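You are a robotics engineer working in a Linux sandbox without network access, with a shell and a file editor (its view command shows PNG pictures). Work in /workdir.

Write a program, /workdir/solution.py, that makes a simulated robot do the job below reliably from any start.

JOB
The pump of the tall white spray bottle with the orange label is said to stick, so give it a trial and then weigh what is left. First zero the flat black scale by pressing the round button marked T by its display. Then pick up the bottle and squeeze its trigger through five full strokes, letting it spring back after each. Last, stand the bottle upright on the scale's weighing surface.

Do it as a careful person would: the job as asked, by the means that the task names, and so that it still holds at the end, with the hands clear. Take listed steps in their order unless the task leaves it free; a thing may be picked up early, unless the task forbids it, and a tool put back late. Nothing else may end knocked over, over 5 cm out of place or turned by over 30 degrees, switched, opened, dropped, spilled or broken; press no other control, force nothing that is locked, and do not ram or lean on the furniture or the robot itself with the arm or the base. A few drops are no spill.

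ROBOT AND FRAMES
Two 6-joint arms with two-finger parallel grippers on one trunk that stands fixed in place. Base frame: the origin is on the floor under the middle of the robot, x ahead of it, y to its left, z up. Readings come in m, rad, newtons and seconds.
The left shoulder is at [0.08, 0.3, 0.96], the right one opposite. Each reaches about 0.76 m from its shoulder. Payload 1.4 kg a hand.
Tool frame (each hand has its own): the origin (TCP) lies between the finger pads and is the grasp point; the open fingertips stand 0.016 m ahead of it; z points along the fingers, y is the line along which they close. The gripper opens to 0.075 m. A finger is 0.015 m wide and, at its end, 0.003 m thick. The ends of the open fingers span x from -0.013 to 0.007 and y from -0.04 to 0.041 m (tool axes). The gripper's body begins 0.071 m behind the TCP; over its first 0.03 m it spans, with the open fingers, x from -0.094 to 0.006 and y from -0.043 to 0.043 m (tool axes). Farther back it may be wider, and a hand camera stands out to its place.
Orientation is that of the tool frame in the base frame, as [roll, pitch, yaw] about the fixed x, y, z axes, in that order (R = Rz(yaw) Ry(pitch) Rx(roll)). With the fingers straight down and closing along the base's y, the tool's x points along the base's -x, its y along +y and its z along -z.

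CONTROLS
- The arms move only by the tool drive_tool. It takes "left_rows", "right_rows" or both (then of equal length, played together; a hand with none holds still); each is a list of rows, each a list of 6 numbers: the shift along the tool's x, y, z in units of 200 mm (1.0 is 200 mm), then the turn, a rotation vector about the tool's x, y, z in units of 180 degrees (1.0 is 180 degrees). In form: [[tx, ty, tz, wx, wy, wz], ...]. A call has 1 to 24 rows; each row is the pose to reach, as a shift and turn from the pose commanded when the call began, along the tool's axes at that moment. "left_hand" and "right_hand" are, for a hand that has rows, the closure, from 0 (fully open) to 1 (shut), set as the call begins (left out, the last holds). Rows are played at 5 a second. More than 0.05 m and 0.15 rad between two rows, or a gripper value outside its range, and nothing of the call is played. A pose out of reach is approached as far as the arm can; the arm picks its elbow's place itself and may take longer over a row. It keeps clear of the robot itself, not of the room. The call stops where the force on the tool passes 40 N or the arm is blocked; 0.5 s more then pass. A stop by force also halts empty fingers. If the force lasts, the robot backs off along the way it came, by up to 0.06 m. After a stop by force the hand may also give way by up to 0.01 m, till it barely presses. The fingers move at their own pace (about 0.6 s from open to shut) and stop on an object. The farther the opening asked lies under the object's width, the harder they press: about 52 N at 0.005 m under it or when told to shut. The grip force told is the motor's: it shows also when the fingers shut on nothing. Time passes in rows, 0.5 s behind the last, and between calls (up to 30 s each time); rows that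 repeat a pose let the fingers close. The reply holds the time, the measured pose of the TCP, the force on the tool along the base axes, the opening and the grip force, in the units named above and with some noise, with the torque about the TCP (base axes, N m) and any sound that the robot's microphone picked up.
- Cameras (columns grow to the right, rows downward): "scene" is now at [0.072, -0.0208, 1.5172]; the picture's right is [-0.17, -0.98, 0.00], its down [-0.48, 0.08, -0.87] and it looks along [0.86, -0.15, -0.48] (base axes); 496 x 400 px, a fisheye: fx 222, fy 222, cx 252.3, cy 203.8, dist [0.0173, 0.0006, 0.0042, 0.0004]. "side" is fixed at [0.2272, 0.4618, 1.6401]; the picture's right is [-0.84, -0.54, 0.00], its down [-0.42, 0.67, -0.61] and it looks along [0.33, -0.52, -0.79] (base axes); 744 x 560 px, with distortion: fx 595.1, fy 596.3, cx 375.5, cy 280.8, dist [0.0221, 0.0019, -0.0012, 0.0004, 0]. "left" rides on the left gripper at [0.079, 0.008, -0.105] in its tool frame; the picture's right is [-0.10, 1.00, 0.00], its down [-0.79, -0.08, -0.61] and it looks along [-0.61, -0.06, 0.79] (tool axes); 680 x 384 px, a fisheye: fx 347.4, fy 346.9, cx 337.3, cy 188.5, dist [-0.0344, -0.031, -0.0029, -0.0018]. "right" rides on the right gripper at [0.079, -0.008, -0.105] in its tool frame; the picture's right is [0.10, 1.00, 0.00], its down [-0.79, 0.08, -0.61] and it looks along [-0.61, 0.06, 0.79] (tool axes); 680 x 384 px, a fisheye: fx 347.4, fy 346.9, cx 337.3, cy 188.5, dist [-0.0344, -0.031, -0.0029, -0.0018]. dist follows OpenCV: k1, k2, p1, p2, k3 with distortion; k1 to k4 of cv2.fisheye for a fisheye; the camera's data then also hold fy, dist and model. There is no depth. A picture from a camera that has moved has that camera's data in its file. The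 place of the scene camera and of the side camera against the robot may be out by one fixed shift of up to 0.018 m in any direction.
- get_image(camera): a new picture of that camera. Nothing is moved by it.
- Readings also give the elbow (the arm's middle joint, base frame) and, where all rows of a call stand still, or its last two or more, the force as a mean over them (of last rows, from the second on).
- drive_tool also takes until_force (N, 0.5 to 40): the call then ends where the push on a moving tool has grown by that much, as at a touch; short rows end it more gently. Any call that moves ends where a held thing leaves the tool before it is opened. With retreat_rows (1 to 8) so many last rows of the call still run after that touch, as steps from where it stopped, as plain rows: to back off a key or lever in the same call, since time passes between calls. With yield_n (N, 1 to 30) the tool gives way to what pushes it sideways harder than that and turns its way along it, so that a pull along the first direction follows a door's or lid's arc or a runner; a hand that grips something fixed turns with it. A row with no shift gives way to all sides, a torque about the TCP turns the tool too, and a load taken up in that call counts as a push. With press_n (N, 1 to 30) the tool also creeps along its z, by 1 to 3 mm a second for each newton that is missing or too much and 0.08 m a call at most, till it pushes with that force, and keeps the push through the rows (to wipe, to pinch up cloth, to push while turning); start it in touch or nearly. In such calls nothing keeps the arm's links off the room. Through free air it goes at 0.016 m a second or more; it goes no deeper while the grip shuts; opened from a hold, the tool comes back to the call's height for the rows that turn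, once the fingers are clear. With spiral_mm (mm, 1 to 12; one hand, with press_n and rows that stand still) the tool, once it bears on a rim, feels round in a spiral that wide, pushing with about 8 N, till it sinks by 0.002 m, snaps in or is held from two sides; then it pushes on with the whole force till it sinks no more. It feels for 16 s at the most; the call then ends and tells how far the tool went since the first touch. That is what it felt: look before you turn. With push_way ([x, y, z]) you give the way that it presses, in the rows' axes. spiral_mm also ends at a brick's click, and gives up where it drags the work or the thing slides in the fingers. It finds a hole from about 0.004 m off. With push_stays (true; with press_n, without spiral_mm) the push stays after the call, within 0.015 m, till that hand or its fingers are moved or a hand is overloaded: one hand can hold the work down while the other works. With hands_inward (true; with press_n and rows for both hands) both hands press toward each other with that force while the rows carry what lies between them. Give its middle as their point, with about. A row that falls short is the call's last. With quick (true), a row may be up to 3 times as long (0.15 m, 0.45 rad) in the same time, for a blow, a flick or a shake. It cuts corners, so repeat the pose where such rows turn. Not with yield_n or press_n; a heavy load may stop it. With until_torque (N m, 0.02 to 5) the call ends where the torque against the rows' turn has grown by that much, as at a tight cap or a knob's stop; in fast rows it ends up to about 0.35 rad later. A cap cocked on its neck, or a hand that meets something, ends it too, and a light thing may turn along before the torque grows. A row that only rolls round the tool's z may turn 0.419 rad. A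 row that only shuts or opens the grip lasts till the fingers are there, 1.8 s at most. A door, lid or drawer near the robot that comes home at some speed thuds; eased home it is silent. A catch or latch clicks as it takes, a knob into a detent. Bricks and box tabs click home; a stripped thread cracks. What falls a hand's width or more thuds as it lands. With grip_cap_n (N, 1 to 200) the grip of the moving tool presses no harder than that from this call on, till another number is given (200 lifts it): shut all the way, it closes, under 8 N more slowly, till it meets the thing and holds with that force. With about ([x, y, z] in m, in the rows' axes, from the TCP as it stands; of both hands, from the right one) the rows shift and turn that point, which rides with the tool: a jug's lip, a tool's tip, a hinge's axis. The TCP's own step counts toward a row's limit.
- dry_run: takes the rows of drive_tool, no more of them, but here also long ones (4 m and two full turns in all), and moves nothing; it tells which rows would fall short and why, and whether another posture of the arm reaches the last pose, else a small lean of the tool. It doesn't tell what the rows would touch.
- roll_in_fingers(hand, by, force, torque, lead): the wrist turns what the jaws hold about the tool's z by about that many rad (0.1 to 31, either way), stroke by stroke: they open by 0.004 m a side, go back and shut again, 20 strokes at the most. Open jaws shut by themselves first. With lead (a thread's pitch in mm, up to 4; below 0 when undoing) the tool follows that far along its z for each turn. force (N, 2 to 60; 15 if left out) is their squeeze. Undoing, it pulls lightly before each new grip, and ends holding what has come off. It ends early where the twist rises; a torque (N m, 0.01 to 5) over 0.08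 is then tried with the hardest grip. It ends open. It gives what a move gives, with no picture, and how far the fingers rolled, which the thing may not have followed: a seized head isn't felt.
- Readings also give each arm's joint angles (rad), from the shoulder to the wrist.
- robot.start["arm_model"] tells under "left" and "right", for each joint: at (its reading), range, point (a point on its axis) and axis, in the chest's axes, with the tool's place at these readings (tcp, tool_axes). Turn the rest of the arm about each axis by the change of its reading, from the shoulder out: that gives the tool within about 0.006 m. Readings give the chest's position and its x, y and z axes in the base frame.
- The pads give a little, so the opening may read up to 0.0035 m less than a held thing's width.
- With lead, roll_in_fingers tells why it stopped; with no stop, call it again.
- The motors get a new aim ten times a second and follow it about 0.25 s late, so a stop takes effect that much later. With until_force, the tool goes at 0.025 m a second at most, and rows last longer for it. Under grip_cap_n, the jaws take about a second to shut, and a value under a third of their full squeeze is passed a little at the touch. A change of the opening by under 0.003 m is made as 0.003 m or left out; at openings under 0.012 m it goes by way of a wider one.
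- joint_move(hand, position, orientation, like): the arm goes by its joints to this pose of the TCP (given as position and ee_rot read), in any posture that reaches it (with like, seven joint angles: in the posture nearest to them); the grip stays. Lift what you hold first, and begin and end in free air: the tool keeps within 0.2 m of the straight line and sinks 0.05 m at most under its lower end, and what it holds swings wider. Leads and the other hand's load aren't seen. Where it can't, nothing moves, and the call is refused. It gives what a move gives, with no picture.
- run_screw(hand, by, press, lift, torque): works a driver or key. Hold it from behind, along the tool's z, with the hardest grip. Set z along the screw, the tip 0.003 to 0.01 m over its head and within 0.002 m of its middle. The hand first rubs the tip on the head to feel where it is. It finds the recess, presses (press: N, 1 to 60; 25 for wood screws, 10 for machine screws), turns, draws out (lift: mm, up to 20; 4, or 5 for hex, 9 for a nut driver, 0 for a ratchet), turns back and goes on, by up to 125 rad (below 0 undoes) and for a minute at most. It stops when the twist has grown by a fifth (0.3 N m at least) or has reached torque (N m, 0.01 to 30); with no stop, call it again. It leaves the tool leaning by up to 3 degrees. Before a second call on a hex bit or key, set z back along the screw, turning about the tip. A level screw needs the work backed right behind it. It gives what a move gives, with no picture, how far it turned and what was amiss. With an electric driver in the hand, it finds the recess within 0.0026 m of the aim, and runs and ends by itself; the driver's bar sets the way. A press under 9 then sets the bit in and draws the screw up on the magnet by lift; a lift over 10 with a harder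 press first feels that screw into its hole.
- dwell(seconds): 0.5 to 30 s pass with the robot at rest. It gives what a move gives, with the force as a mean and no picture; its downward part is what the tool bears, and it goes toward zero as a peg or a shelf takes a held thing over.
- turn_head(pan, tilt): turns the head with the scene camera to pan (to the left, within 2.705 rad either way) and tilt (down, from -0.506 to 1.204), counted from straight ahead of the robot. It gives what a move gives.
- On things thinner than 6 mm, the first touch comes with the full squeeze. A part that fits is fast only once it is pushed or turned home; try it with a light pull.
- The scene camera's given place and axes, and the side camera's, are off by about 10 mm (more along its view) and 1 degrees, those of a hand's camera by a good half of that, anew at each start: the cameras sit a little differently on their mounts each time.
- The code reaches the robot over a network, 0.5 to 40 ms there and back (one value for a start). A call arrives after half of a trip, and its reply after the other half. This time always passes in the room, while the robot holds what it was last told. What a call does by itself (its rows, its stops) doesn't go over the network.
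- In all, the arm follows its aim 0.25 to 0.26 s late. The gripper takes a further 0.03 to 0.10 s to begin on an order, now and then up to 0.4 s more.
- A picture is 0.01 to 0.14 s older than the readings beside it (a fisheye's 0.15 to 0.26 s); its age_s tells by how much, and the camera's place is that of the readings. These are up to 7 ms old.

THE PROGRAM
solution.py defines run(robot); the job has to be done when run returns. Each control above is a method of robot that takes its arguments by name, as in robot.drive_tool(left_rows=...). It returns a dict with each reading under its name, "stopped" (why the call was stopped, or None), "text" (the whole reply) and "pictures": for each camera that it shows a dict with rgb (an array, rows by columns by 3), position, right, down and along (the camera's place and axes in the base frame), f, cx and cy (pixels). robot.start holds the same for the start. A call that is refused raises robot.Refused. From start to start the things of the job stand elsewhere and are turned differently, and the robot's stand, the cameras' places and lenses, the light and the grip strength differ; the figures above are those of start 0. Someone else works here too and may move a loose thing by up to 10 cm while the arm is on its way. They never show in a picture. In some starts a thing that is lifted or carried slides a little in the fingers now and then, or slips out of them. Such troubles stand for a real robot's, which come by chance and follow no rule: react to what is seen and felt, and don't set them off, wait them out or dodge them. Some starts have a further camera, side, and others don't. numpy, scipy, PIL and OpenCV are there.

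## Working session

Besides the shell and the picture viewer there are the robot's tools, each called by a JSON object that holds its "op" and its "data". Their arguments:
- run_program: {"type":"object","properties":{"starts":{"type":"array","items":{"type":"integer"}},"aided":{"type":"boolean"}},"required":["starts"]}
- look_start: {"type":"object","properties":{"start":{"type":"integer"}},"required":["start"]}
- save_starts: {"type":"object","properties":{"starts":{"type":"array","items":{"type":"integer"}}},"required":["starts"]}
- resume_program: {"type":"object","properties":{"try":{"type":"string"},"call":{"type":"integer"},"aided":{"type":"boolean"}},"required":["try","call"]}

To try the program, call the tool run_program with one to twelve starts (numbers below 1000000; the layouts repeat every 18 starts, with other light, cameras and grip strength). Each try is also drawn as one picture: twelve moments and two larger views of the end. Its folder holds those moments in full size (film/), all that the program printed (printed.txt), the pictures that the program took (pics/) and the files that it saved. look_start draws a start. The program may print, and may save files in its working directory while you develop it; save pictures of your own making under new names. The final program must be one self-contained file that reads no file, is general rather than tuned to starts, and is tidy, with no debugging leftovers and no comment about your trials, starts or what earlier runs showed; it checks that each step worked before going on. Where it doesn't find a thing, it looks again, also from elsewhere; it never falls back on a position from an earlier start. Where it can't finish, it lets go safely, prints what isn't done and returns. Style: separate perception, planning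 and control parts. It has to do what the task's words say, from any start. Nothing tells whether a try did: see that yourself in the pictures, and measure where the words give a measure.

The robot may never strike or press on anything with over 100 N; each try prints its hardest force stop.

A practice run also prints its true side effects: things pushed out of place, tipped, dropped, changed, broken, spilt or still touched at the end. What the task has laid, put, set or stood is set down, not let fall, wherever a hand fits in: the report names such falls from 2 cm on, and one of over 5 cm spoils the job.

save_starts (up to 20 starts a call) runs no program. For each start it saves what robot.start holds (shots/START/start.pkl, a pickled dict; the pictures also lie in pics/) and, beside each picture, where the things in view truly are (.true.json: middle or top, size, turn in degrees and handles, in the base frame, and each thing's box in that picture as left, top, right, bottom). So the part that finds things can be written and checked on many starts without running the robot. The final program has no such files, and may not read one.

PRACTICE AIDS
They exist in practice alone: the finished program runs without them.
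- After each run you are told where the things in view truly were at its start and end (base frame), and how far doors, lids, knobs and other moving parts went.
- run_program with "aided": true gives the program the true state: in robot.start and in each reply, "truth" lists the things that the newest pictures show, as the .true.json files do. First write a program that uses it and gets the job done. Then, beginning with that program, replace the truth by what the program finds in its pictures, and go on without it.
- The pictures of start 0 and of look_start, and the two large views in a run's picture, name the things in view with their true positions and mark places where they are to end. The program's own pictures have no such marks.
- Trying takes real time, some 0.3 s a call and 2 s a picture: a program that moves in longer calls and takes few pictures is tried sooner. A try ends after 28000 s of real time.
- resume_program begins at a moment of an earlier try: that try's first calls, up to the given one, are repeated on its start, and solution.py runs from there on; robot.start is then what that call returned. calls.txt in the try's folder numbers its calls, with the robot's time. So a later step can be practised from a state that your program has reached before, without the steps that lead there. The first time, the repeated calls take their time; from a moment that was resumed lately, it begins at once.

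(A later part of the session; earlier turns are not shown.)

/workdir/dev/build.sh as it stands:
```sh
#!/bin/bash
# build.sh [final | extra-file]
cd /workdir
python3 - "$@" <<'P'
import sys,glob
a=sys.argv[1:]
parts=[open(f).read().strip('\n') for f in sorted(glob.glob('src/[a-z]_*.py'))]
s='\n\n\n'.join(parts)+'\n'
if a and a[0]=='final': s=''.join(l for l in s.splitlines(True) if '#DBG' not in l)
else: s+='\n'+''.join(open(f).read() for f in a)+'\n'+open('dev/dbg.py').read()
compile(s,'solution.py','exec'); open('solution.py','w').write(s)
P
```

```bash
cd /workdir && cat src/h_job.py
```

```text
# ======================================================================== the job

class Job:
    """The steps of the job and how far they have got. `scale`, `bottle` and `spots` are as the head last saw them."""
    STROKES = 5
    ALL_ROUND = rad(np.arange(0, 360, 45))
    LEVELS = np.array([0.18, 0.1, 0.02])    # how far below the shoulders the scale is sought

    def __init__(self, robot):
        self.rig = Rig(robot)
        self.holder, self.pumper = self.rig.hands
        self.scale = self.bottle = self.spots = self.hold = None
        self.front, self.offsets = np.inf, []
        self.zeroed, self.strokes, self.weighed = False, 0, False

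    def undone(self):
        steps = {"zeroing the scale": self.zeroed,
                 f"{self.STROKES - self.strokes} strokes of the trigger": self.strokes == self.STROKES,
                 "standing the bottle on the scale": self.weighed}
        return [step for step, done in steps.items() if not done]

    def advance(self):
        """Look at how things stand, and take the next step."""
        self.survey()
        if not self.zeroed:
            self.zero_scale()
        elif self.strokes == self.STROKES and self.is_on_scale():
            self.weighed = True
        else:
            self.handle_bottle()

    def clear_hands(self, but=None):
        for hand in self.rig.hands:
            if hand is not but:
                hand.go_home()

    def overviews(self):
        """Views of the bench: from the head, turned several ways, then from each hand."""
        ahead = (self.holder.arm.shoulder + self.pumper.arm.shoulder) / 2 + [0.57, -0.05, -0.06]
        for aside in (0.0, -0.25, 0.25):
            self.clear_hands()
            yield self.rig.look(ahead + [0, aside, 0])
        for aside, hand in product((-0.1, 0.1), self.rig.hands):
            self.clear_hands()
            hand.move(lookout_pose(hand.arm, ahead + [0, aside, 0]))
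            yield hand.look()

    def survey(self):
        """Find the scale, the bottle and bare bench; look from elsewhere if one of them does not show."""
        if self.scale is None:
            self.clear_hands()
            for hand in self.rig.hands:
                hand.calibrate()
        scale, heights = Fit(None), self.holder.arm.shoulder[2] - self.LEVELS
        for view in self.overviews():
            scale = max(scale, search_scale(view, heights), key=lambda fit: fit.match)
            scale.pose is None or shot(view, SCALE, scale, 'scenescale')  #DBG
            if scale.match < SCALE.least_match:
                continue
            self.scale = levelled(scale.pose)
            for fit in search_bottle(view, self.scale[2, 3] - SCALE.HEIGHT)[:3]:
                shot(view, BOTTLE, fit, 'scenebottle')  #DBG
                try:
                    self.bottle = self.confirm(on_its_base(view, self.scale, levelled(fit.pose)))
                except Setback:
                    continue
                self.front = min(self.front, self.scale[0, 3] - SCALE.HALF[0], self.bottle[0, 3] - 0.015)
                self.spots = free_spots(view, self.scale, self.bottle, self.front)
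                return
        raise Setback("the scale or the bottle was not found")

    def confirm(self, bottle):
        """Check from close by that the bottle is at a place, and which way it points."""
        hand = min(self.rig.hands, key=lambda hand: np.linalg.norm(hand.arm.shoulder - bottle[:3, 3]))
        self.clear_hands(but=hand)
        seen = recognise(hand.inspect(bottle[:3, 3]), BOTTLE, bottle, 0.03, self.ALL_ROUND)
        if np.linalg.norm(displacement(BOTTLE, seen, bottle)) > 0.08:
            raise Setback("the bottle is elsewhere")
        return upright(bottle[:3, 3], heading_of(seen[:3, 0]))

    def check_unmoved(self, model, seen, expected):
        """A thing that a hand does not find where the head saw it has been moved, unless the cameras have
        disagreed by as much before."""
        offset = displacement(model, seen, expected)
        usual = np.linalg.norm(offset) < 0.04 or any(np.linalg.norm(offset - old) < 0.02 for old in self.offsets)
        self.offsets.append(offset)
        log('offset', mm(offset))  #DBG
        if not usual:
            raise Setback(f"the {model.name} has been moved")

    def zero_scale(self):
        """Press the T button with the shut fingers, harder until it clicks, and then home."""
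        (_, *way), hand = max(((plan_press(hand.arm, self.scale, self.bottle), hand) for hand in self.rig.hands),
                              key=lambda plan: plan[0])
        log('press', hand.name + dg(way))  #DBG
        self.clear_hands()
        scale, hover, clicks = self.scale, pressing_pose(self.scale, *way, 0.06), self.rig.clicks
        hand.move(shifted(hover, -0.05 * unit(hover[:3, 2] * [1, 1, 0])), opening=0)
        for height, slack in ((0.03, 0.04), (0.012, 0.015), (0.004, 0.008)):
            view = hand.look()
            scale = recognise(view, SCALE, scale, slack)
            self.check_unmoved(SCALE, scale, self.scale)
            if not shows_mark(view, scale):
                raise Setback("the T does not show on the button")
            hand.settle(pressing_pose(scale, *way, height))
        touch, trim = pressing_pose(scale, *way), hand.trim
        for force in (3, 6, 10, 16, 25):
            hand.play([touch] * 4, lift=-force, trim=trim)
            if self.rig.clicks > clicks:
                self.zeroed = True
                hand.play([touch] * 4, lift=-force - 4, trim=trim)
                break
        hand.play([touch] * 4, lift=0, trim=trim)
        hand.move(backed(shifted(touch, 0.04 * UP), 0.06), pace=hand.CAREFUL, trim=trim)
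        if not self.zeroed:
            raise Setback("the button did not click")

    def handle_bottle(self):
        """Take the bottle: to pump and weigh it or, while it points the wrong way for that, to stand it anew."""
        hands = {hand.arm: hand for hand in self.rig.hands}
        place = plan_work_place(self.holder.arm, self.pumper.arm, HEAD_REAR, self.spots, self.bottle, STANDING_ROOM)
        arm, grasp, stand = plan_fetch(self.holder.arm, hands, self.bottle, place)
        log('PLAN', f'{hands[arm].name} grasp{dg([grasp.heading, grasp.skew, grasp.pitch])} place{mm(place[:3, 3])} stand{None if stand is None else mm(stand[:2, 3] - self.bottle[:2, 3]) + dg(heading_of(stand[:3, 0]))}')  #DBG
        hand = hands[arm]
        self.clear_hands(but=hand)
        seen = hand.close_in(grasp, self.bottle)
        self.check_unmoved(BOTTLE, seen, self.bottle)
        hold = self.hold = Hold(hand, grasp, seen)
        hold.take()
        if stand is None:
            hold.lift()
            if self.strokes < self.STROKES:
                self.pump()
            hold.put_down(self.carry_to_scale())
        elif np.allclose(stand[:3, 3], self.bottle[:3, 3]):
            stand[:3, 3] = roomier(self.spots, stand[:3, 3])
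            hold.spin(moved_like(hold.home, self.bottle, stand))
        else:
            hold.lift()
            hold.carry(self.as_held(stand), CARRYING_HEIGHT)
            hold.put_down(self.as_held(stand))
        hold.release()
        self.hold = None
        hand.withdraw()

    def as_held(self, place):
        """A pose of the bottle that the head sees, as the readings of the holding arm will give it."""
        T = moved_like(self.hold.home, self.bottle, place)
        T[:2, 3] = place[:2, 3] + np.clip((T - place)[:2, 3], -0.03, 0.03)
        return T

    def pump(self):
        """Hold the bottle up; with the free hand, pinch its trigger against its collar and let it go again."""
        hand, hold = self.pumper, self.hold
        place = plan_work_place(hold.hand.arm, hand.arm, hold.grasp.varied(hold.grasp.pitch), self.spots, self.bottle,
                                PUMPING_ROOM)
        log('PLAN', f'pump {mm(place[:3, 3])}{dg(heading_of(place[:3, 0]))}')  #DBG
        hold.carry(self.as_held(place), CARRYING_HEIGHT)
        hold.carry(self.as_held(place), PUMPING_HEIGHT)
        bottle = hand.close_in(TRIGGER_PINCH, shifted(place, PUMPING_HEIGHT * UP))
        hanging = (hold.hand.pose - bottle)[2, 3]
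        while self.strokes < self.STROKES:
            hold.feel()
            clicks = self.rig.clicks
            hand.grip(0)
            full = self.rig.clicks > clicks or self.see_trigger(bottle)[1] > rad(19)
            self.strokes += full
            log('STROKE', f'{self.strokes} {hand.opening} {self.rig.clicks - clicks}')  #DBG
            hand.grip(WIDEST)
            if not full:
                raise Setback("the trigger did not go through a full stroke")
            bottle = self.await_trigger(bottle)
            if (hold.hand.pose - bottle)[2, 3] > hanging + Hold.MOST_SLIDE:
                raise Setback("the bottle has slid in the fingers")
            hand.settle(bottle @ TRIGGER_PINCH.tool)
        hand.withdraw()
        hand.go_home()

    def see_trigger(self, bottle):
        """The bottle's pose, and by how much its trigger is pulled."""
        view = self.pumper.look()
        bottle = recognise(view, BOTTLE, bottle, 0.008)
        log('tcp in bottle', mm((inverse(bottle) @ self.pumper.pose)[:3, 3]))  #DBG
        return bottle, trigger_pull(view, bottle)

    def await_trigger(self, bottle):
        """Wait until the trigger is seen to have sprung back. Gives the bottle's pose."""
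        for _ in range(4):
            self.rig.ask("dwell", seconds=0.5)
            self.hold.feel()
            bottle, pull = self.see_trigger(bottle)
            if pull < rad(5):
                return bottle
        raise Setback("the trigger did not spring back")

    def carry_to_scale(self):
        """Bring the bottle over the weighing surface, with the free hand looking on. Gives the pose to stand it at."""
        hold = self.hold
        stand = plan_standing(hold.hand.arm, self.scale, hold.held)
        on_scale, stand = inverse(self.scale) @ stand, self.as_held(stand)
        hold.carry(stand, CARRYING_HEIGHT)
        for _ in range(4):
            view = self.pumper.inspect(apply(self.scale, SCALE.PAN), low=True)
            bottle = recognise(view, BOTTLE, hold.bottle, 0.04)
            view.hide(BOTTLE.surface(bottle))
            goal = recognise(view, SCALE, self.scale, 0.05) @ on_scale
            stand = hold.bottle @ inverse(bottle) @ goal
            log('off', mm((inverse(goal) @ bottle)[:3, 3]) + dg(turn_vector((inverse(goal) @ bottle)[:3, :3])))  #DBG
            if np.linalg.norm((inverse(goal) @ bottle)[:2, 3]) < 0.012:
                return stand
            hold.carry(stand, 0.02)
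        raise Setback("the bottle did not come over the weighing surface")

    def is_on_scale(self):
        if np.linalg.norm((inverse(self.scale) @ self.bottle)[:2, 3]) > SCALE.HALF[0]:
            return False
        self.clear_hands(but=self.holder)
        view = self.holder.inspect(self.bottle[:3, 3], low=True)
        bottle = recognise(view, BOTTLE, self.bottle, 0.04)
        view.hide(BOTTLE.surface(bottle))
        return stands_on_pan(recognise(view, SCALE, self.scale, 0.04), bottle)

    def let_go(self):
        """After a setback: stand a lifted bottle on a safe place, and draw both hands back."""
        hold, self.hold = self.hold, None
        steps = [hand.withdraw for hand in self.rig.hands if hold is None or hand is not hold.hand]
        if hold is not None:
            steps += [hold.put_back, hold.release, hold.hand.withdraw]
        for step in steps:
            self.attempt(step)

    def attempt(self, step):
        try:
            step()
            return True
        except (Setback, self.rig.robot.Refused) as setback:
            print(f"Setback: {setback}")
            log('SETBACK', setback)  #DBG
            return False


MOST_STEPS, MOST_SETBACKS_IN_A_ROW = 30, 10


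def run(robot):
    job, setbacks = Job(robot), 0
    for _ in range(MOST_STEPS):
        setbacks = 0 if job.attempt(job.advance) else setbacks + 1
        if setbacks:
            job.let_go()
        if setbacks == MOST_SETBACKS_IN_A_ROW or not job.undone():
            break
    job.attempt(job.clear_hands)
    print("Not done: " + ", ".join(job.undone()) if job.undone() else "Done.")
```

```bash
cd /workdir && cat src/c_models.py src/d_things.py src/e_search.py
```

```text
# ======================================================================== perception: models

class FingerModel(Lines):
    """Outline of the two open fingers, in the tool frame."""
    OUTER = np.array([[6.5, 2.8, 15], [6.5, 7.3, -10.5], [6.5, 24, -50.8]]) / 1000
    INNER = np.array([[-8.3, 0, 14], [-31.3, 1, -12], [-49.2, 2, -34]]) / 1000
    END = np.array([[6.5, 0.3, 16], [6.5, 2, 16]]) / 1000

    def __init__(self, opening, camera):
        super().__init__()
        self.pivot = camera
        for side in (-1, 1):
            for corners, outward, weight in ((self.OUTER, (0, side, 0), 1), (self.INNER, (0, -side, 0), 1),
                                             (self.END, UP, 4)):
                self.add((corners + [0, opening / 2, 0]) * [1, side, 1], lambda p: p - outward, DARK,
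                         spacing=0.003 / weight, weight=weight)


def calibrate_mount(picture, nominal, opening):
    """Fit of a hand camera's true place in its tool frame, from the fingers that it sees."""
    view = View(picture)
    view.pose = nominal
    model = FingerModel(opening, nominal[:3, 3])
    fits = [fit_outline([view], model, slide_outline(view, model, pose(nominal[:3, 2] * depth), 40),
                        [0.006] * 3 + [rad(0.6)] * 3, np.eye(4), (12, 8, 5, 3, 2, 2))
            for depth in (-0.008, 0.0, 0.008)]
    best = max(fits, key=lambda f: f.match)
    return Fit(inverse(best.pose) @ nominal, best.match)


def hide_gripper(view, tool, opening):
    """Leave the camera's own gripper out of a hand view."""
    for side in (-1, 1):
        finger = np.vstack([FingerModel.OUTER, FingerModel.INNER, [[0.0065, 0.024, -0.07], [-0.06, 0.002, -0.05]]])
        view.hide(apply(tool, (finger + [0, opening / 2, 0]) * [1, side, 1]))
    view.hide(apply(tool, [[x, y, z] for x, z in ((0.0065, -0.059), (-0.04, -0.07), (0.0065, -0.09))
                           for y in np.linspace(-0.06, 0.06, 5)]))


class Solid:
    """Lofted parts, whose outline depends on where they are seen from."""
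    CELL = 0.001
    STEPS = np.r_[0:30:2.5, 30:90:4, 90:200:8].astype(np.float32)     # cells along a ray

    def __init__(self, low, high):
        self.low = np.array(low)
        self.cells = np.zeros(np.ceil((high - self.low) / self.CELL).astype(int), np.uint8)
        self.rows = np.zeros((0, 13))

    def add(self, rings, axis, kind, spacing):
        """Join rings of corners (each level along `axis`, anticlockwise about it) into a part."""
        ahead = np.roll(rings, -1, 1)
        sides = unit(np.cross(ahead[:-1] - rings[1:], ahead[1:] - rings[:-1]))
        cap = np.zeros_like(rings[:1])
        cap[..., axis] = 1
        faces = np.concatenate([-cap, sides, cap])
        edges = np.vstack([np.concatenate([rings, ahead, faces[:-1], faces[1:]], 2).reshape(-1, 12),
                           np.concatenate([rings[:-1], rings[1:], np.roll(sides, 1, 1), sides], 2).reshape(-1, 12)])
        run = edges[:, 3:6] - edges[:, :3]
        counts = np.maximum(1, np.round(np.linalg.norm(run, axis=1) / spacing)).astype(int)
        along = np.concatenate([(np.arange(n) + 0.5) / n for n in counts])[:, None]
        edges, run, step = (np.repeat(a, counts, 0) for a in (edges, run, run / counts[:, None]))
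        self.rows = np.vstack([self.rows, np.c_[edges[:, :3] + along * run, step, edges[:, 6:],
                                                np.full(len(edges), kind)]])
        grid = (rings - self.low) / self.CELL
        levels, others = grid[:, 0, axis], [a for a in (2, 1, 0) if a != axis]
        slices = np.moveaxis(self.cells, axis, 0)
        for level in range(int(np.ceil(levels[0])), int(levels[-1]) + 1):
            at = np.interp(level, levels, np.arange(len(levels)))
            below = min(int(at), len(levels) - 2)
            ring = grid[below] + (at - below) * (grid[below + 1] - grid[below])
            slices[level] = cv2.fillPoly(slices[level].copy(), [np.round(ring[:, others]).astype(np.int32)], kind)

    def first_met(self, points, ways):
        """The kind of part that a ray from each point meets first (0 for none)."""
        starts = ((points - self.low) / self.CELL + 0.5).astype(np.float32)
        met = self.cells[tuple(np.clip((starts[:, i, None] + ways[:, i, None].astype(np.float32) * self.STEPS)
                                       .astype(np.int16), 0, size - 1) for i, size in enumerate(self.cells.shape))]
        return met[np.arange(len(met)), np.argmax(met > 0, 1)]

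    def outline(self, eye):
        sight = unit(eye - self.rows[:, :3])
        first, second = (np.sum(sight * self.rows[:, i:i + 3], 1, keepdims=True) for i in (6, 9))
        rim = (first * second < 0)[:, 0]
        rows, sight = self.rows[rim], sight[rim]
        normals = unit(rows[:, 6:9] * abs(second[rim]) + rows[:, 9:12] * abs(first[rim]))
        lengths = np.linalg.norm(np.cross(rows[:, 3:6], sight), axis=1)
        kinds, beside = rows[:, 12].astype(int), rows[:, :3] + 0.0018 * normals
        behind = self.first_met(beside, -sight)
        normals[behind == ORANGE] *= -1
        shows = (self.first_met(beside, sight) == 0) & (behind != kinds)
        kinds[behind == ORANGE] = ORANGE
        return rows[shows, :3], normals[shows], kinds[shows], lengths[shows]


def oval(length, width, z, angles, power=2.0):
    """Points of a level oval, given in mm; a greater power makes it squarer."""
    cos, sin = np.cos(angles), np.sin(angles)
    return np.c_[length * np.sign(cos) * abs(cos) ** (2 / power), width * np.sign(sin) * abs(sin) ** (2 / power),
                 np.full(len(cos), z)] / 1000


def oval_rings(sections, corners):
    angles = (np.arange(corners) + 0.5) * 2 * np.pi / corners
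    return np.array([oval(length, width, z, angles, power) for z, length, width, power in sections])


def plate_rings(profile, half_width):
    """Two rings from a side profile (x, z; clockwise), given in mm."""
    return np.array([[(x, y, z) for x, z in profile] for y in (-half_width, half_width)]) / 1000


class BottleModel:
    """The spray bottle: origin under its foot, x along the nozzle, z up. Shapes are in mm."""
    BODY = [(0, 48.7, 24.7, 2.6), (4, 51.4, 27.4, 2.6), (12, 52.1, 29, 2.6), (50, 53, 29, 2.6), (90, 52.6, 29, 2.6),
            (104, 51.9, 28.3, 2.6), (116, 47.9, 26.2, 2.4), (128, 41.3, 22.6, 2.2), (140, 35, 20, 2),
            (152, 28.6, 20.4, 2), (164, 22.1, 19.8, 2), (174, 16.7, 16.8, 2), (184, 13.6, 13.8, 2),
            (196, 13.4, 13.5, 2), (212, 13.6, 13.5, 2)]
    COLLAR = [(208.4, 16.1, 16.1, 2), (226.6, 16.1, 16.1, 2)]
    STEM = [(226.6, 10.3, 10.3, 2), (241, 10.3, 10.3, 2)]
    TRIGGER = [(31, 245.3), (39.3, 247.4), (46.3, 220.8), (43.3, 201.8), (38.6, 201.4), (39.2, 222.9)]
    NOZZLE = [(42.1, 252.4), (42.1, 266.9), (57.1, 266.9), (57.1, 252.4)]
    HEAD = [(-39.2, 230.5), (-31.9, 258.1), (-28, 263.7), (-21.7, 266.6), (42.6, 270), (43.6, 249.5), (11.8, 239.3),
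            (-15.6, 237.6), (-32.9, 226.1)]
    LABELS = [(1, 48.8, 14.5, 100.9), (-1, 45, 16.4, 87.5)]
    HINGE, BLADE = np.array([35.5, 0, 248]) / 1000, np.linspace((42.5, 0, 219), (41, 0, 204), 10) / 1000
    name, pivot = "bottle", np.array([0, 0, 0.2])
    sigma, least_match, good_match = [0.025, 0.025, 0.025, rad(4), rad(4), rad(10)], 0.25, 0.35

    def __init__(self):
        self.solid = Solid((-0.06, -0.034, -0.003), (0.065, 0.034, 0.276))
        self.solid.add(oval_rings(self.BODY, 28), 2, WHITE, 0.004)
        self.solid.add(oval_rings(self.COLLAR, 20), 2, ORANGE, 0.002)
        self.solid.add(oval_rings(self.STEM, 16), 2, ORANGE, 0.002)
        self.solid.add(plate_rings(self.TRIGGER, 6.1), 1, ORANGE, 0.002)
        self.solid.add(plate_rings(self.NOZZLE, 7.1), 1, ORANGE, 0.002)
        self.solid.add(plate_rings(self.HEAD, 10.9), 1, WHITE, 0.0025)
        filled = self.solid.low + Solid.CELL * 5 * np.argwhere(self.solid.cells[::5, ::5, ::5])
        self.top = filled[filled[:, 2] > 0.19]
        self.lines = Lines()
        _, length, width, power = self.BODY[3]
        spread = np.array([length / 1000, width / 1000, np.inf]) ** power
        for side, half, low, high in self.LABELS:
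            x = np.linspace(-half, half, 19)
            y = side * width * (1 - abs(x / length) ** power) ** (1 / power)
            frame = np.vstack([np.c_[x, y, np.full(19, low)], np.c_[x, y, np.full(19, high)][::-1]]) / 1000
            self.lines.add(frame, lambda p: p * [0, 1, 0] + 0.05 * UP, ORANGE, closed=True, spacing=0.005,
                           face=lambda p: unit(np.sign(p) * abs(p) ** (power - 1) / spread))
        z, radius = self.COLLAR[0][:2]
        self.lines.add(oval(radius, radius, z, np.arange(24) * np.pi / 12), lambda p: p + UP, ORANGE,
                       face=lambda p: unit(p * [1, 1, 0]), closed=True, spacing=0.005)

    def colouring(self, view, T):
        """How well (0 to 1) a view shows the bottle's top orange and white where it would be so at this pose."""
        sight = unit(apply(inverse(T), view.pose[:3, 3]) - self.top)
        kinds = self.solid.first_met(self.top + 0.06 * sight, -sight)
        pixels = view.project(apply(T, self.top))
        shows = view.sample(view.free, pixels) > 0.99
        agrees = (view.sample(view.warmth, pixels) > 0.4) == (kinds == ORANGE)
        return ramp(agrees[shows].mean(), 0.45, 0.8) if shows.sum() > 40 else 1.0

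    def surface(self, T):
        """Points all over the bottle at a pose."""
        return apply(T, self.solid.rows[::20, :3])

    def outline(self, eye):
        printed = self.lines.outline(eye)
        sight = unit(eye - printed[0])
        shows = self.solid.first_met(printed[0] + 0.004 * sight + 0.002 * unit(printed[0] * [1, 1, 0]), sight) == 0
        return tuple(np.concatenate([a, b[shows]]) for a, b in zip(self.solid.outline(eye), printed))


class ScaleModel(Lines):
    """The scale: origin in the middle of its top, x away from the display, z up."""
    HALF, CORNER, PLATE, HEIGHT = np.array([0.110, 0.085]), 0.019, 0.0047, 0.018
    DISPLAY = np.array([[-99, -30.5, 1], [-74.2, -30.5, 1], [-74.2, 30.5, 1], [-99, 30.5, 1]]) / 1000
    BUTTON, BUTTON_RADIUS = np.array([-0.086, -0.055, 0.003]), 0.008
    PAN, PAN_HALF = np.array([0.018, 0, 0]), np.array([0.070, 0.073])
    name, pivot = "scale", BUTTON
    sigma, least_match, good_match = [0.025, 0.025, 0.025, rad(4), rad(4), rad(4)], 0.5, 0.7

    def __init__(self):
        super().__init__()
        angles = (np.arange(4)[:, None] + np.linspace(0.001, 0.999, 5)).ravel() * np.pi / 2
        ways = np.c_[np.cos(angles), np.sin(angles)]
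        self.rim = np.c_[np.sign(ways) * (self.HALF - self.CORNER) + self.CORNER * ways, np.zeros(len(ways))]

        def core(p):
            return np.clip(p, np.r_[self.CORNER - self.HALF, -1], np.r_[self.HALF - self.CORNER, 1])

        self.add(self.rim, lambda p: core(p) - 0.01 * UP, DARK, lambda p: unit(core(p) - p) + 0.2 * UP, True)
        self.add(self.rim - self.PLATE * UP, lambda p: core(p) + 0.01 * UP, DARK, lambda p: unit(p - core(p)), True)
        self.add(self.DISPLAY, self.DISPLAY.mean(0), LIGHT, UP, True, spacing=0.0015, weight=3)

    @staticmethod
    def colouring(view, T):
        """The scale is told by its outline alone."""
        return 1.0


BOTTLE, SCALE = BottleModel(), ScaleModel()
# ======================================================================== perception: finding and checking things

def best_fit(view, model, guess, slack, turns=(0.0,)):
    """The fit of a thing that ought to be within about `slack` of a guess, perhaps turned about its z by one of
    `turns`. It is sought from starts that are strewn ever wider, until its outline matches well, and failing that
    close around the best one."""
    sight = apply(guess, model.pivot) - view.pose[:3, 3]
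    reach = int(np.clip(slack * view.focal[0] / np.linalg.norm(sight), 8, 50))
    whole = 0.75 * outline_in(view, model, guess)[4].sum()
    tries = len(turns) * int(4 + 400 * slack)
    jolts = np.random.default_rng(0).normal(size=(4 * tries, 6)) * np.repeat([slack, rad(2) + slack], 3)
    best = Fit(guess)
    for count, jolt in enumerate(jolts):
        prior = guess @ upright((0, 0, 0), turns[count % len(turns)])
        start = prior @ pose(model.pivot) @ untwist(jolt * np.sqrt(count / len(jolts))) @ pose(-model.pivot)
        start = slide_outline(view, model, start, reach) if count else start
        fit = fit_outline([view], model, start, model.sigma, prior, (12, 8, 5, 3, 2, 2) if count % 2 else (5, 3, 2, 2))
        fit.match = min(fit.match, fit.support / (whole + 1)) * model.colouring(view, fit.pose)
        best = max(best, fit, key=lambda fit: fit.match)
        if count >= tries and best.match > model.good_match:
            return best
    return max(best, best_fit(view, model, best.pose, 0.01), key=lambda fit: fit.match) if slack > 0.02 else best


def recognise(view, model, guess, slack, turns=(0.0,)):
    """The pose of a thing near a guess. A weaker match will do if it bears the guess out."""
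    best = best_fit(view, model, guess, slack, turns)
    shot(view, model, best, model.name)  #DBG
    as_guessed = np.linalg.norm(apply(best.pose, model.pivot) - apply(guess, model.pivot)) < 0.008
    if best.match < model.least_match * (0.7 if as_guessed else 1):
        raise Setback(f"the {model.name} is not where it was expected")
    return best.pose


def displacement(model, seen, expected):
    """How far, seen from above, a thing lies from where it was expected."""
    return (apply(seen, model.pivot) - apply(expected, model.pivot))[:2]


def level_grid(height, step):
    """Points of a level plane over the room that the arms work in."""
    x, y = np.meshgrid(np.arange(0.3, 1.0, step), np.arange(-0.6, 0.6, step), indexing="ij")
    return np.stack([x, y, np.full_like(x, height)], -1)


def peaks(score, count, apart):
    """Indices of the highest local maxima of a map."""
    tops = np.argwhere(score >= cv2.dilate(score.astype(np.float32), np.ones((apart, apart))) - 1e-6)
    return tops[np.argsort(-score[tuple(tops.T)])[:count]]


def distinct(view, model, fits):
    """The best fit at each place, best first. One that lies mostly out of sight counts for less."""
    for fit in fits:
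        whole = 0.7 * view.focal[0] / np.linalg.norm(apply(fit.pose, model.pivot) - view.pose[:3, 3])
        fit.match = min(fit.match, fit.support / whole)
    places = []
    for fit in sorted(fits, key=lambda fit: -fit.match):
        if all(np.linalg.norm(fit.pose[:3, 3] - other.pose[:3, 3]) > 0.06 for other in places):
            places.append(fit)
    return places


def search_scale(view, heights):
    """Best fit of the scale anywhere in a view, with its top near one of these heights."""
    step, half = 0.005, 32
    spots = np.stack(np.meshgrid(*[np.arange(-half, half + 1) * step] * 2, indexing="ij"), -1)
    headings, sigma = rad(np.arange(-180, 180, 10)), [0.03, 0.03, 0.03, rad(1), rad(1), rad(10)]
    fits = []
    for height in heights:
        grid = level_grid(height, step)
        pixels = view.project(grid)
        shows, plan = view.sample(view.free, pixels) > 0.99, view.sample(view.light, pixels)
        plan = np.where(shows, plan, np.median(plan[shows]))
        scores = []
        for heading in headings:
            local = spots @ turn(UP * heading)[:2, :2]
            dark = np.all(abs(local) < SCALE.HALF, -1)
            around = np.all(abs(local) < SCALE.HALF + 0.02, -1) & ~dark
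            display = np.all((local > SCALE.DISPLAY[0, :2]) & (local < SCALE.DISPLAY[2, :2]), -1)
            dark &= ~display
            kernel = 0.7 * around / around.sum() + 0.3 * display / display.sum() - dark / dark.sum()
            scores.append(cv2.filter2D(plan, -1, kernel.astype(np.float32)))
        scores = np.array(scores)
        for i, j in peaks(scores.max(0), 6, 15):
            for heading in headings[np.argsort(-scores[:, i, j])[:3]]:
                fits += [fit_outline([view], SCALE, upright(grid[i, j], heading + flip), sigma, None, (6, 4, 3, 2, 2))
                         for flip in (0, np.pi)]
    fits = distinct(view, SCALE, fits)
    if fits[0].match < SCALE.least_match:
        fits = distinct(view, SCALE, [best_fit(view, SCALE, fit.pose, 0.04, (0, np.pi)) for fit in fits[:4]])
    return fits[0]


def edge_maps(view, kinds, sectors):
    """For each kind of edge and each way outward: how well such an edge fits at or beside each pixel."""
    rows, columns = view.light.shape
    pixels = np.indices((columns, rows)).T.reshape(-1, 2).astype(np.float32)
    maps = np.zeros((max(kinds) + 1, sectors, rows, columns), np.float32)
    for sector in range(sectors):
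        angle = 2 * np.pi * sector / sectors
        normals = np.broadcast_to(np.float32([np.cos(angle), np.sin(angle)]), pixels.shape)
        for kind in kinds:
            strength = np.concatenate([view.edge_strength(part, normals[:len(part)], np.full(len(part), kind), 0)[0]
                                       for part in np.array_split(pixels, 10)])
            maps[kind, sector] = strength.reshape(rows, columns)
    return maps


def search_bottle(view, height):
    """Likely places of the bottle in a view, best first, standing on a top of this height."""
    sectors, cell = 12, 0.1
    maps = edge_maps(view, (ORANGE, WHITE), sectors)
    maps[ORANGE] *= 2
    maps[WHITE] -= 0.6 * np.roll(maps[WHITE], sectors // 4, 0)
    maps[0] = -maps[WHITE].max(0) - 2 * ramp(view.warmth, 0.25, 0.5)
    blank = np.array([(0, 0, z) for z in np.linspace(0.115, 0.17, 12)])
    shifts = np.mgrid[-cell / 2:cell / 2:0.004, -cell / 2:cell / 2:0.004, 0:1].reshape(3, -1).T
    seeds = []
    for centre in level_grid(height, cell).reshape(-1, 3) + [cell / 2, cell / 2, 0]:
        for heading in rad(np.arange(0, 360, 30)):
            T = upright(centre, heading)
            points, pixels, across, kinds, lengths = outline_in(view, BOTTLE, T)
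            if lengths.sum() < 60:
                continue
            pick = np.searchsorted(np.cumsum(lengths), (np.arange(80) + 0.5) / 80 * lengths.sum())
            sector = np.round(heading_of(across[pick].T) * sectors / (2 * np.pi)).astype(int) % sectors
            kinds, sector = (np.pad(a, (0, len(blank))) for a in (kinds[pick], sector))
            points = apply(T, np.vstack([points[pick], blank]))
            pixels = view.project(points)
            slopes = np.array([view.project(points + 0.01 * way) - pixels for way in np.eye(3)]) / 0.01
            moved = np.round(pixels + np.tensordot(shifts, slopes, 1)).astype(int)
            score = maps[kinds, sector, np.clip(moved[..., 1], 0, maps.shape[2] - 1),
                         np.clip(moved[..., 0], 0, maps.shape[3] - 1)].mean(1)
            seeds.append((score.max(), shifted(T, shifts[np.argmax(score)])))
    seeds.sort(key=lambda seed: -seed[0])
    sigma = [0.015, 0.015, 0.008, rad(1), rad(1), rad(20)]
    return distinct(view, BOTTLE, [fit_outline([view], BOTTLE, T, sigma, None, (3, 3, 2, 2, 2)) for _, T in seeds[:60]])


def on_its_base(view, scale, bottle):
    """A bottle that was sought on the bench, moved along the line of sight if it stands on the scale instead."""
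    sight = apply(bottle, BOTTLE.pivot) - view.pose[:3, 3]
    raised = shifted(bottle, sight / sight[2] * (scale - bottle)[2, 3])
    return raised if np.all(abs(inverse(scale) @ raised)[:2, 3] < SCALE.HALF) else bottle


def free_spots(view, scale, bottle, front):
    """Points on the near part of the bench, which begins at x = `front`, and the room around each: how far the
    picture shows bare top, or the bottle."""
    step = 0.005
    grid = level_grid(scale[2, 3] - SCALE.HEIGHT, step)
    pixels = view.project(grid)
    light, warmth, shows = (view.sample(image, pixels) for image in (view.light, view.warmth, view.free))
    beyond = np.max(abs(apply(inverse(scale), grid)[..., :2]) - SCALE.HALF, -1)
    beside = (beyond > 0.015) & (beyond < 0.06) & (shows > 0.99)
    rough = abs(light - cv2.medianBlur(np.clip(light * 40, 0, 255).astype(np.uint8), 15) / 40)
    bare = ((abs(warmth - np.median(warmth[beside])) < 0.25) & (abs(light - np.median(light[beside])) < 0.55)
            & (rough < 0.16) & (shows > 0.99))
    view.hide(BOTTLE.surface(bottle), 3)
    hidden = (view.sample(view.free, pixels) < 0.99) & (shows > 0.99)
    blocked = cv2.morphologyEx((~(bare | hidden)).astype(np.uint8), cv2.MORPH_OPEN, np.ones((2, 2), np.uint8))
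    blocked[grid[..., 0] < front + 0.015] = 0
    blocked[(beyond < 0.005) | (grid[..., 0] < front - 0.01)] = 1
    room = cv2.distanceTransform(1 - blocked, cv2.DIST_L2, 5) * step
    near = (room > 0) & (grid[..., 0] < max(front + 0.11, bottle[0, 3] + 0.01))
    if not near.any():
        raise Setback("no free place shows on the bench")
    return grid[near], room[near]


def trigger_pull(view, bottle):
    """The angle by which the trigger is pulled in from its rest."""
    angles = rad(np.arange(-8, 29))
    blades = BOTTLE.HINGE + (BOTTLE.BLADE - BOTTLE.HINGE) @ turn(-np.outer(angles, [0, 1, 0]))
    warmth = view.sample(view.warmth, view.project(apply(bottle, blades))).mean(1)
    log('trigger', dg(np.average(angles, weights=warmth >= warmth.max() - 0.2 * np.ptp(warmth))) + f' {warmth.max():.2f}')  #DBG
    return np.average(angles, weights=warmth >= warmth.max() - 0.2 * np.ptp(warmth))


def stands_on_pan(scale, bottle):
    """Whether the bottle is upright with all of its foot on the weighing surface."""
    on_scale = inverse(scale) @ bottle
    foot = apply(on_scale, oval_rings(BOTTLE.BODY[:1], 16)[0]) - SCALE.PAN
    log('on pan', mm(on_scale[:3, 3] - SCALE.PAN) + dg([tilt_of(on_scale), heading_of(on_scale[:3, 0])]))  #DBG
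    return tilt_of(on_scale) < rad(10) and np.all(abs(foot) < [*SCALE.PAN_HALF, 0.03])


def shows_mark(view, scale):
    """Whether the white T shows on the button of a scale at this pose."""
    spots = np.mgrid[-0.007:0.0071:0.0005, -0.007:0.0071:0.0005, 0:1].reshape(3, -1).T
    light = view.sample(view.light, view.project(apply(scale, SCALE.BUTTON + spots)))
    middle = np.linalg.norm(spots, axis=1) < 0.004
    log('mark', light[middle].max() - np.percentile(light, 30))  #DBG
    return light[middle].max() - np.percentile(light, 30) > 0.4
```

```bash
cd /workdir && cat src/f_plan.py; cat dev/dbg.py; cat dev/lg.sh dev/lk.sh
```

```text
# ======================================================================== planning

class Arm:
    """Kinematics of one arm, in the base frame."""
    ELBOW = 2
    STIFFNESS = np.array([80, 80, 80, 10, 10, 10])      # N m per rad
    STICKING = 0.035                                    # rad that an aim can change by before its joint follows

    def __init__(self, model, chest):
        self.used = [i for i, axis in enumerate(model["axis"]) if np.linalg.norm(axis) > 0.5]
        self.at, self.limits = np.array(model["at"])[self.used], np.array(model["range"])[self.used]
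        self.points = apply(chest, np.array(model["point"])[self.used])
        self.axes = unit(np.array(model["axis"])[self.used]) @ chest[:3, :3].T
        self.tool = chest @ pose(model["tcp"], Rotation.from_matrix(np.transpose(model["tool_axes"])).as_matrix())
        self.shoulder = self.points[1]
        upper, fore = np.diff(self.points[1:4], axis=0)
        self.straight = self.at[self.ELBOW] - np.arccos(unit(upper) @ unit(fore))
        self.error = np.eye(4)

    def forward(self, angles):
        """The tool's pose, its change with each joint (6 x 6), and a point on each joint."""
        T, points, axes = np.eye(4), [], []
        for point, axis, R in zip(self.points, self.axes, turn(self.axes * (angles - self.at)[:, None])):
            points.append(apply(T, point))
            axes.append(T[:3, :3] @ axis)
            T = T @ pose(point - R @ point, R)
        T = T @ self.tool
        return T, np.c_[np.cross(axes, T[:3, 3] - points), axes].T, np.array(points)

    def solve(self, target, angles):
        """Joint angles for a pose, sought from these, and by how much they miss it."""
        weights = np.repeat([1, 0.2], 3)
        for _ in range(25):
            T, J, _ = self.forward(angles)
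            error = weights * np.r_[target[:3, 3] - T[:3, 3], turn_vector(target[:3, :3] @ T[:3, :3].T)]
            if np.linalg.norm(error) < 2e-5:
                break
            J = J * weights[:, None]
            urge = J.T @ error
            J[:, np.where(urge > 0, angles >= self.limits[:, 1], angles <= self.limits[:, 0])] = 0
            step = np.linalg.solve(J.T @ J + 2e-5 * np.eye(6), J.T @ error)
            angles = np.clip(angles + step * min(1, 0.5 / (abs(step).max() + 1e-9)), *self.limits.T)
        return angles, np.linalg.norm(error)

    def note_error(self, planned, needed):
        """Keep how a planned tool pose differs from the readings that it turned out to need."""
        self.error = pose(np.clip((needed - planned)[:3, 3], -0.04, 0.04), needed[:3, :3] @ planned[:3, :3].T)

    def ease(self, target):
        """How easily a planned pose is reached: the least leeway of the joints in rad, below 0 if it is too far."""
        if target[:3, 2] @ (target[:3, 3] - self.shoulder) < 0:
            return -1.0
        angles, miss = self.solve(pose(target[:3, 3] + self.error[:3, 3], self.error[:3, :3] @ target[:3, :3]), self.at)
        leeway = min(np.min(abs(self.limits - angles[:, None])), 0.5 * (angles[self.ELBOW] - self.straight))
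        return leeway if miss < 5e-4 else -miss

    def effort(self, angles, lift):
        """How far the joints' aims must lead them for the tool to push upward with this force."""
        return self.forward(angles)[1][2] * lift / self.STIFFNESS

    def from_above(self, aims):
        """Joint aims for a loaded arm that lead it a little higher and then let it sink to the last one. Friction
        then bears part of the load, and the tool comes to rest nearer to its command."""
        boost = np.clip(self.effort(aims[-1], 6), -self.STICKING, self.STICKING)
        return [aim + boost for aim in aims] + [aims[-1] + share * boost for share in (1, 0.7, 0.4, 0.15, 0)]

    def heading_to(self, point):
        return heading_of(point - self.shoulder)


# Balls that cover a hand with shut fingers: x, y, z in the tool frame, and radius.
HAND_BALLS = np.array([(0, 0, 4, 14), (-15, 0, -22, 27), (-18, -38, -62, 30), (-18, 38, -62, 30), (-68, -38, -62, 30),
                       (-68, 38, -62, 30), (-44, 0, -110, 50), (-60, 0, -170, 60), (-44, 0, -240, 50),
                       (30, 0, -105, 22), (82, 0, -108, 28)]) / 1000
FINGERTIP = np.array([0.005, 0, 0.015])
WIDEST, STANDOFF = 0.075, 0.12


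def backed(tool, distance):
    return tool @ pose((0, 0, -distance))


def clearance(tool, bottle):
    """Gap between a hand and the bottle."""
    gaps = np.linalg.norm(apply(tool, HAND_BALLS[:, :3])[:, None] - BOTTLE.surface(bottle), axis=2)
    return np.min(gaps - HAND_BALLS[:, 3:])


class Grasp:
    """A grasp with the fingers closing level, in the bottle's frame: where, from which side, the opening before it,
    the width held, and whether it is on the head's flat faces, which turn square to the fingers."""

    def __init__(self, point, heading, opening, width, flat, pitch=0.0, skew=0.0):
        self.point, self.heading, self.opening, self.width = np.array(point), heading, opening, width
        self.flat, self.pitch, self.skew = flat, pitch, skew
        self.tool = pose(point, hand_axes(heading + skew, pitch))

    def varied(self, pitch, skew=0.0):
        return Grasp(self.point, self.heading, self.opening, self.width, self.flat, pitch, skew)

    def merit(self, arm, bottle):
        tool = bottle @ self.tool
        ease = arm.ease(tool)
        return comfort(min(ease, arm.ease(backed(tool, STANDOFF)) + 0.12) if ease > 0 else ease)


HEAD_REAR = Grasp((-0.005, 0, 0.251), 0.0, WIDEST, 0.024, True, rad(-10))
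HEAD_FRONT = Grasp((0.011, 0, 0.252), np.pi, WIDEST, 0.024, True)
COLLAR_RIGHT = Grasp((0, -0.004, 0.198), np.pi / 2, 0.050, 0.032, False)
COLLAR_LEFT = Grasp((0, 0.004, 0.198), -np.pi / 2, 0.050, 0.032, False)
TRIGGER_PINCH = Grasp((0.0145, -0.004, 0.2015), np.pi / 2, WIDEST, 0.052, False, rad(-8))
CARRYING_HEIGHT, PUMPING_HEIGHT = 0.03, 0.07
STANDING_ROOM, PUMPING_ROOM, SHORT_WAY = 0.075, 0.06, 0.025


def comfort(ease):
    """A merit of up to 1 for the leeway of an arm's joints."""
    return np.tanh(ease / 0.3) if ease > 0 else ease - 0.5


def plan_work_place(holder, pumper, grasp, spots, bottle, room_needed):
    """Where on the bench, and which way round, one arm best lifts the bottle for the other to work its trigger."""
    points, rooms = spots
    costs = 20 * np.maximum(0, room_needed - rooms) + 0.3 * np.linalg.norm(points - bottle[:3, 3], axis=1)
    middle = (holder.shoulder + pumper.shoulder) / 2
    tried, ways = [], []
    for i in np.argsort(costs + np.linalg.norm(points - middle, axis=1)):
        if len(tried) < 25 and all(np.linalg.norm(points[i] - other) > 0.019 for other in tried):
            tried.append(points[i])
            for aside in rad([0, -10, -20]):
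                place = upright(points[i], holder.heading_to(points[i]) + aside)
                raised = shifted(place, PUMPING_HEIGHT * UP)
                ways.append((min(grasp.merit(holder, raised), TRIGGER_PINCH.merit(pumper, raised)) - costs[i], place))
    return max(ways, key=lambda way: way[0])[1]


def roomier(spots, point):
    """A point a short way from this one with more room to turn the bottle in."""
    points, rooms = spots
    distances = np.linalg.norm(points - point, axis=1)
    best = np.argmax(np.minimum(rooms, STANDING_ROOM) - 0.3 * distances - (distances > SHORT_WAY))
    return points[best] if distances[best] < SHORT_WAY else point


def plan_fetch(holder, arms, bottle, place):
    """The next step toward the holder's grasp on the head from the rear: arm, grasp, and the pose to stand the bottle
    at for a new grasp (None if this one is the last). Any grasp turns the bottle on the spot; only one on the head
    also carries it to the work place."""
    step, step_cost, carrying_cost, skew_cost = rad(10), 0.12, 0.04, 0.07
    stands = [[upright(site[:3, 3], heading_of(bottle[:3, 0]) + k * step) for k in range(36)]
              for site in (bottle, place)]
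    moves, ends = [], []
    for arm, kind, pitch in product(arms, (HEAD_REAR, HEAD_FRONT, COLLAR_RIGHT, COLLAR_LEFT), rad([0, -10])):
        square = np.array([[kind.varied(pitch).merit(arm, stand) for stand in row] for row in stands])
        for skew in range(-2, 3) if kind.flat else range(-1, 2):
            grasp, take = kind.varied(pitch, skew * step), np.roll(square, -skew, 1) - skew_cost * abs(skew)
            moves.append((arm, grasp, take, square if kind.flat else take))
            if arm is holder and kind is HEAD_REAR:
                ends.append((take + 0.1 * min(0, pitch / HEAD_REAR.pitch - 1), grasp))
    worth = np.max([take for take, _ in ends], 0)
    best = worth[0, 0], holder, max(ends, key=lambda end: end[0][0, 0])[1], None
    for _ in range(3):
        known = worth
        for arm, grasp, take, give in moves:
            ways = np.minimum(give, known) + 0.03 * (give + known - 2)
            crossing = carrying_cost if grasp.flat else np.inf
            onward = np.maximum(ways.max(1), ways.max(1)[::-1] - crossing)
            gain = np.minimum(take, onward[:, None]) + 0.03 * (take + onward[:, None] - 2) - step_cost
            worth = np.maximum(worth, gain)
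            if gain[0, 0] > best[0]:
                site, k = np.unravel_index(np.argmax(ways - [[0], [crossing]]), ways.shape)
                best = gain[0, 0], arm, grasp, stands[site][k]
    return best[1:]


def plan_standing(arm, scale, held):
    """The bottle's best pose on the scale's weighing surface, for an arm that holds it so."""
    places = [scale @ upright(SCALE.PAN, angle) for angle in rad(np.arange(-180, 180, 10))]
    return max(places, key=lambda place: comfort(arm.ease(shifted(place, 0.05 * UP) @ inverse(held))))


def pressing_pose(scale, heading, pitch, height=0.0):
    """The tool with its fingertip this high over the T button; `heading` counts from the scale's x."""
    axes = hand_axes(heading, pitch)
    return scale @ pose(SCALE.BUTTON + height * UP - axes @ FINGERTIP, axes)


def plan_press(arm, scale, bottle):
    """Merit, heading and pitch of the best way to put this arm's fingertip on the T button."""
    natural = arm.heading_to(apply(scale, SCALE.BUTTON)) - heading_of(scale[:3, 0])
    ways = []
    for aside in range(-30, 31, 10):
        for pitch in (55, 50, 46, 43, 40):
            way = natural + rad(aside), rad(pitch)
            tools = [pressing_pose(scale, *way, height) for height in (0, 0.04)]
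            merit = min(comfort(arm.ease(tools[1])), min(clearance(tool, bottle) for tool in tools) / 0.05)
            ways.append((merit - 0.001 * abs(aside) - 0.0007 * (55 - pitch) ** 2, *way))
    return max(ways)


def viewing_pose(arm, point, low=False):
    """The tool where its camera shows what stands at a point of the bench or, looking low, lies around it."""
    heading = arm.heading_to(point)
    nearest, pitch = (0.24, 52) if low else (0.2, 35)
    tools = [pose(point + 0.21 * UP - distance * hand_axes(heading, 0)[:, 2], hand_axes(heading, rad(pitch)))
             for distance in nearest + np.arange(0, 0.25, 0.02)]
    return max(tools, key=lambda tool: min(arm.ease(tool), 0.3))


def lookout_pose(arm, point):
    """The tool where its camera shows the bench all around a point, from above and well clear of it."""
    heading = arm.heading_to(point)
    return pose(arm.shoulder + 0.27 * hand_axes(heading, 0)[:, 2] + 0.15 * UP, hand_axes(heading, rad(47)))


def divided(a, b, step, angle, timing=lambda s: s):
    """Poses from one pose to another, in steps that are on average no longer than these."""
    d = twist(inverse(a) @ b)
    count = max(1, int(np.ceil(max(np.linalg.norm(d[:3]) / step, np.linalg.norm(d[3:]) / angle))))
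    return [a @ untwist(d * timing(s)) for s in np.arange(1, count + 1) / count]


def between(a, b, step, angle):
    """The same, setting off and arriving gently."""
    return divided(a, b, step / 1.5, angle / 1.5, lambda s: s * s * (3 - 2 * s))


def around(a, b, centre):
    """Way points from one tool pose to another that keep their distance from an upright axis."""
    first, last = a[:3, 3] - centre, b[:3, 3] - centre
    sweep = wrap(heading_of(last) - heading_of(first))
    back = upright(centre, -sweep) @ pose(-centre) @ b
    count = int(abs(sweep) / rad(25)) + 1
    return [upright(centre, s * sweep) @ pose(-centre) @ a @ untwist(s * twist(inverse(a) @ back))
            for s in np.arange(1, count + 1) / count]


def moved_like(T, start, end):
    """A pose, moved and turned about the vertical as much as from `start` to `end`."""
    angle = heading_of(end[:3, 0]) - heading_of(start[:3, 0])
    return pose(T[:3, 3] + end[:3, 3] - start[:3, 3], turn(UP * angle) @ T[:3, :3])
import pickle as _pk, time as _tm, traceback as _tb
_F=open('log.txt','w')
np.set_printoptions(precision=4,suppress=True,linewidth=200)
def say(*a): print(*a,file=_F,flush=True)
def mm(v): return '['+' '.join(f'{1000*x:.0f}' for x in v)+']'
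def dg(v): return '['+' '.join(f'{np.degrees(x):.0f}' for x in np.atleast_1d(v))+']'
def _truth():
    tr={t['name']:t for t in _R.all[-1][2].get('truth',[])}; o=''
    if 'spray bottle' in tr:
        t=tr['spray bottle']; o+=f" TRUE {mm(t['centre'][:2])} y{(t['yaw']+360)%360-180:.0f} t{t['tilt']} f{1000*t['foot_top_z'][0]-860:.0f}"
    if abs(tr.get('spray bottle trigger',{}).get('now',0))>0.3: o+=f" trig {tr['spray bottle trigger']['now']}"
    return o
def log(kind,name=None,**k):
    if kind!='play': say(f'#{_R.n}',kind,name,k or '')
    else:
        r=_R.last; e=k['got'][:3,3]-k['target'][:3,3]; o=k['options']
        say(f"#{_R.n} {name[0]} p={mm(k['got'][:3,3])} e={mm(e)}{dg(turn_vector(k['got'][:3,:3]@k['target'][:3,:3].T))} Fz={r[name+'_ft_force'][2]:.0f} o={1000*r[name+'_opening']:.1f} {o or ''} {r['stopped'] or ''}",*[l for l in r['text'].split('\n') if 'hear' in l.lower() or 'short' in l.lower()])
def shot(view,model,fit,txt=''):
    z=1.5; im=cv2.resize(np.clip(view.rgb,0,255).astype(np.uint8)[...,::-1],None,fx=z,fy=z,interpolation=cv2.INTER_CUBIC)
    pts,px,ac,k,l=outline_in(view,model,fit.pose)
    col={1:(0,255,0),2:(255,0,255),3:(255,255,0),4:(0,200,0)}
    for p,kk in zip(px,k): cv2.circle(im,tuple(np.round(((p+.5)*z-.5)*8).astype(int)),9,col[kk],-1,cv2.LINE_AA,3)
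    if im.shape[1]>900: im=im[::-1,::-1].copy()
    t=f'#{_R.n} {txt} {fit.match:.2f}'; cv2.putText(im,t,(3,28),0,1,(0,0,0),5); cv2.putText(im,t,(3,28),0,1,(0,255,255),2)
    cv2.imwrite(f'fit_{_R.n:03d}_{txt.split(" ")[0]}.jpg',im,[cv2.IMWRITE_JPEG_QUALITY,85])
    T=fit.pose; say(f"#{_R.n} SEE {txt} m={fit.match:.2f} s={fit.support:.0f} {mm(apply(T,model.pivot))} up{dg(T[:2,2])} h{dg(heading_of(T[:3,0]))}"+(_truth() if model is BOTTLE else ''))
class _Spy:
    def __init__(s,robot): s.r=robot; s.start=robot.start; s.Refused=robot.Refused; s.n=0; s.last=robot.start; s.all=[('start',{},{x:y for x,y in robot.start.items() if x!='pictures'})]
    def __getattr__(s,k):
        f=getattr(s.r,k)
        def g(**a):
            s.n+=1; rep=f(**a)
            if 't' in rep: s.last=rep
            s.all.append((k,a,{x:y for x,y in rep.items() if x!='pictures'}))
            return rep
        return g
_run=run
def run(robot):
    global _R
    _R=_Spy(robot); t=_tm.process_time()
    try: _run(_R)
    except Exception as e: say(_tb.format_exc()); print('EXC',repr(e)[:200])
    finally:
        _pk.dump(_R.all,open('calls.pkl','wb')); print(f'calls {_R.n} t={_R.last["t"]:.0f} cpu={_tm.process_time()-t:.0f}')
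#!/bin/bash
# lg.sh dir from to : compact log
awk -v a=$2 -v b=$3 '{ if (match($1,/^#[0-9]+/)) n=substr($1,2)+0; if (n>=a && n<=b) print }' /workdir/runs/$1/log.txt | sed -E 's/^ +//; s/ t=[0-9.]+//; s/ n=[0-9]+//; s/ +$//; s/, /,/g; s/  +/ /g' | cut -c1-${4:-200}
#!/bin/bash
# lk.sh dir from to [regex] : key lines only
/workdir/dev/lg.sh $1 $2 $3 170 | grep -E "${4:-PLAN|SETB|held|freeing|stopped|press|STROKE|off|on pan|thud}" | sed -E 's/: stopped in row.*//; s/stopped in row.*/STOP/; s/SEE //; s/TRUE /T/'
```

```bash
cd /workdir && dev/build.sh && python3 -c "import ast;ast.parse(open('solution.py').read());print('ok')" && tail -5 solution.py
```

```text
ok
    _R=_Spy(robot); t=_tm.process_time()
    try: _run(_R)
    except Exception as e: say(_tb.format_exc()); print('EXC',repr(e)[:200])
    finally:
        _pk.dump(_R.all,open('calls.pkl','wb')); print(f'calls {_R.n} t={_R.last["t"]:.0f} cpu={_tm.process_time()-t:.0f}')
```

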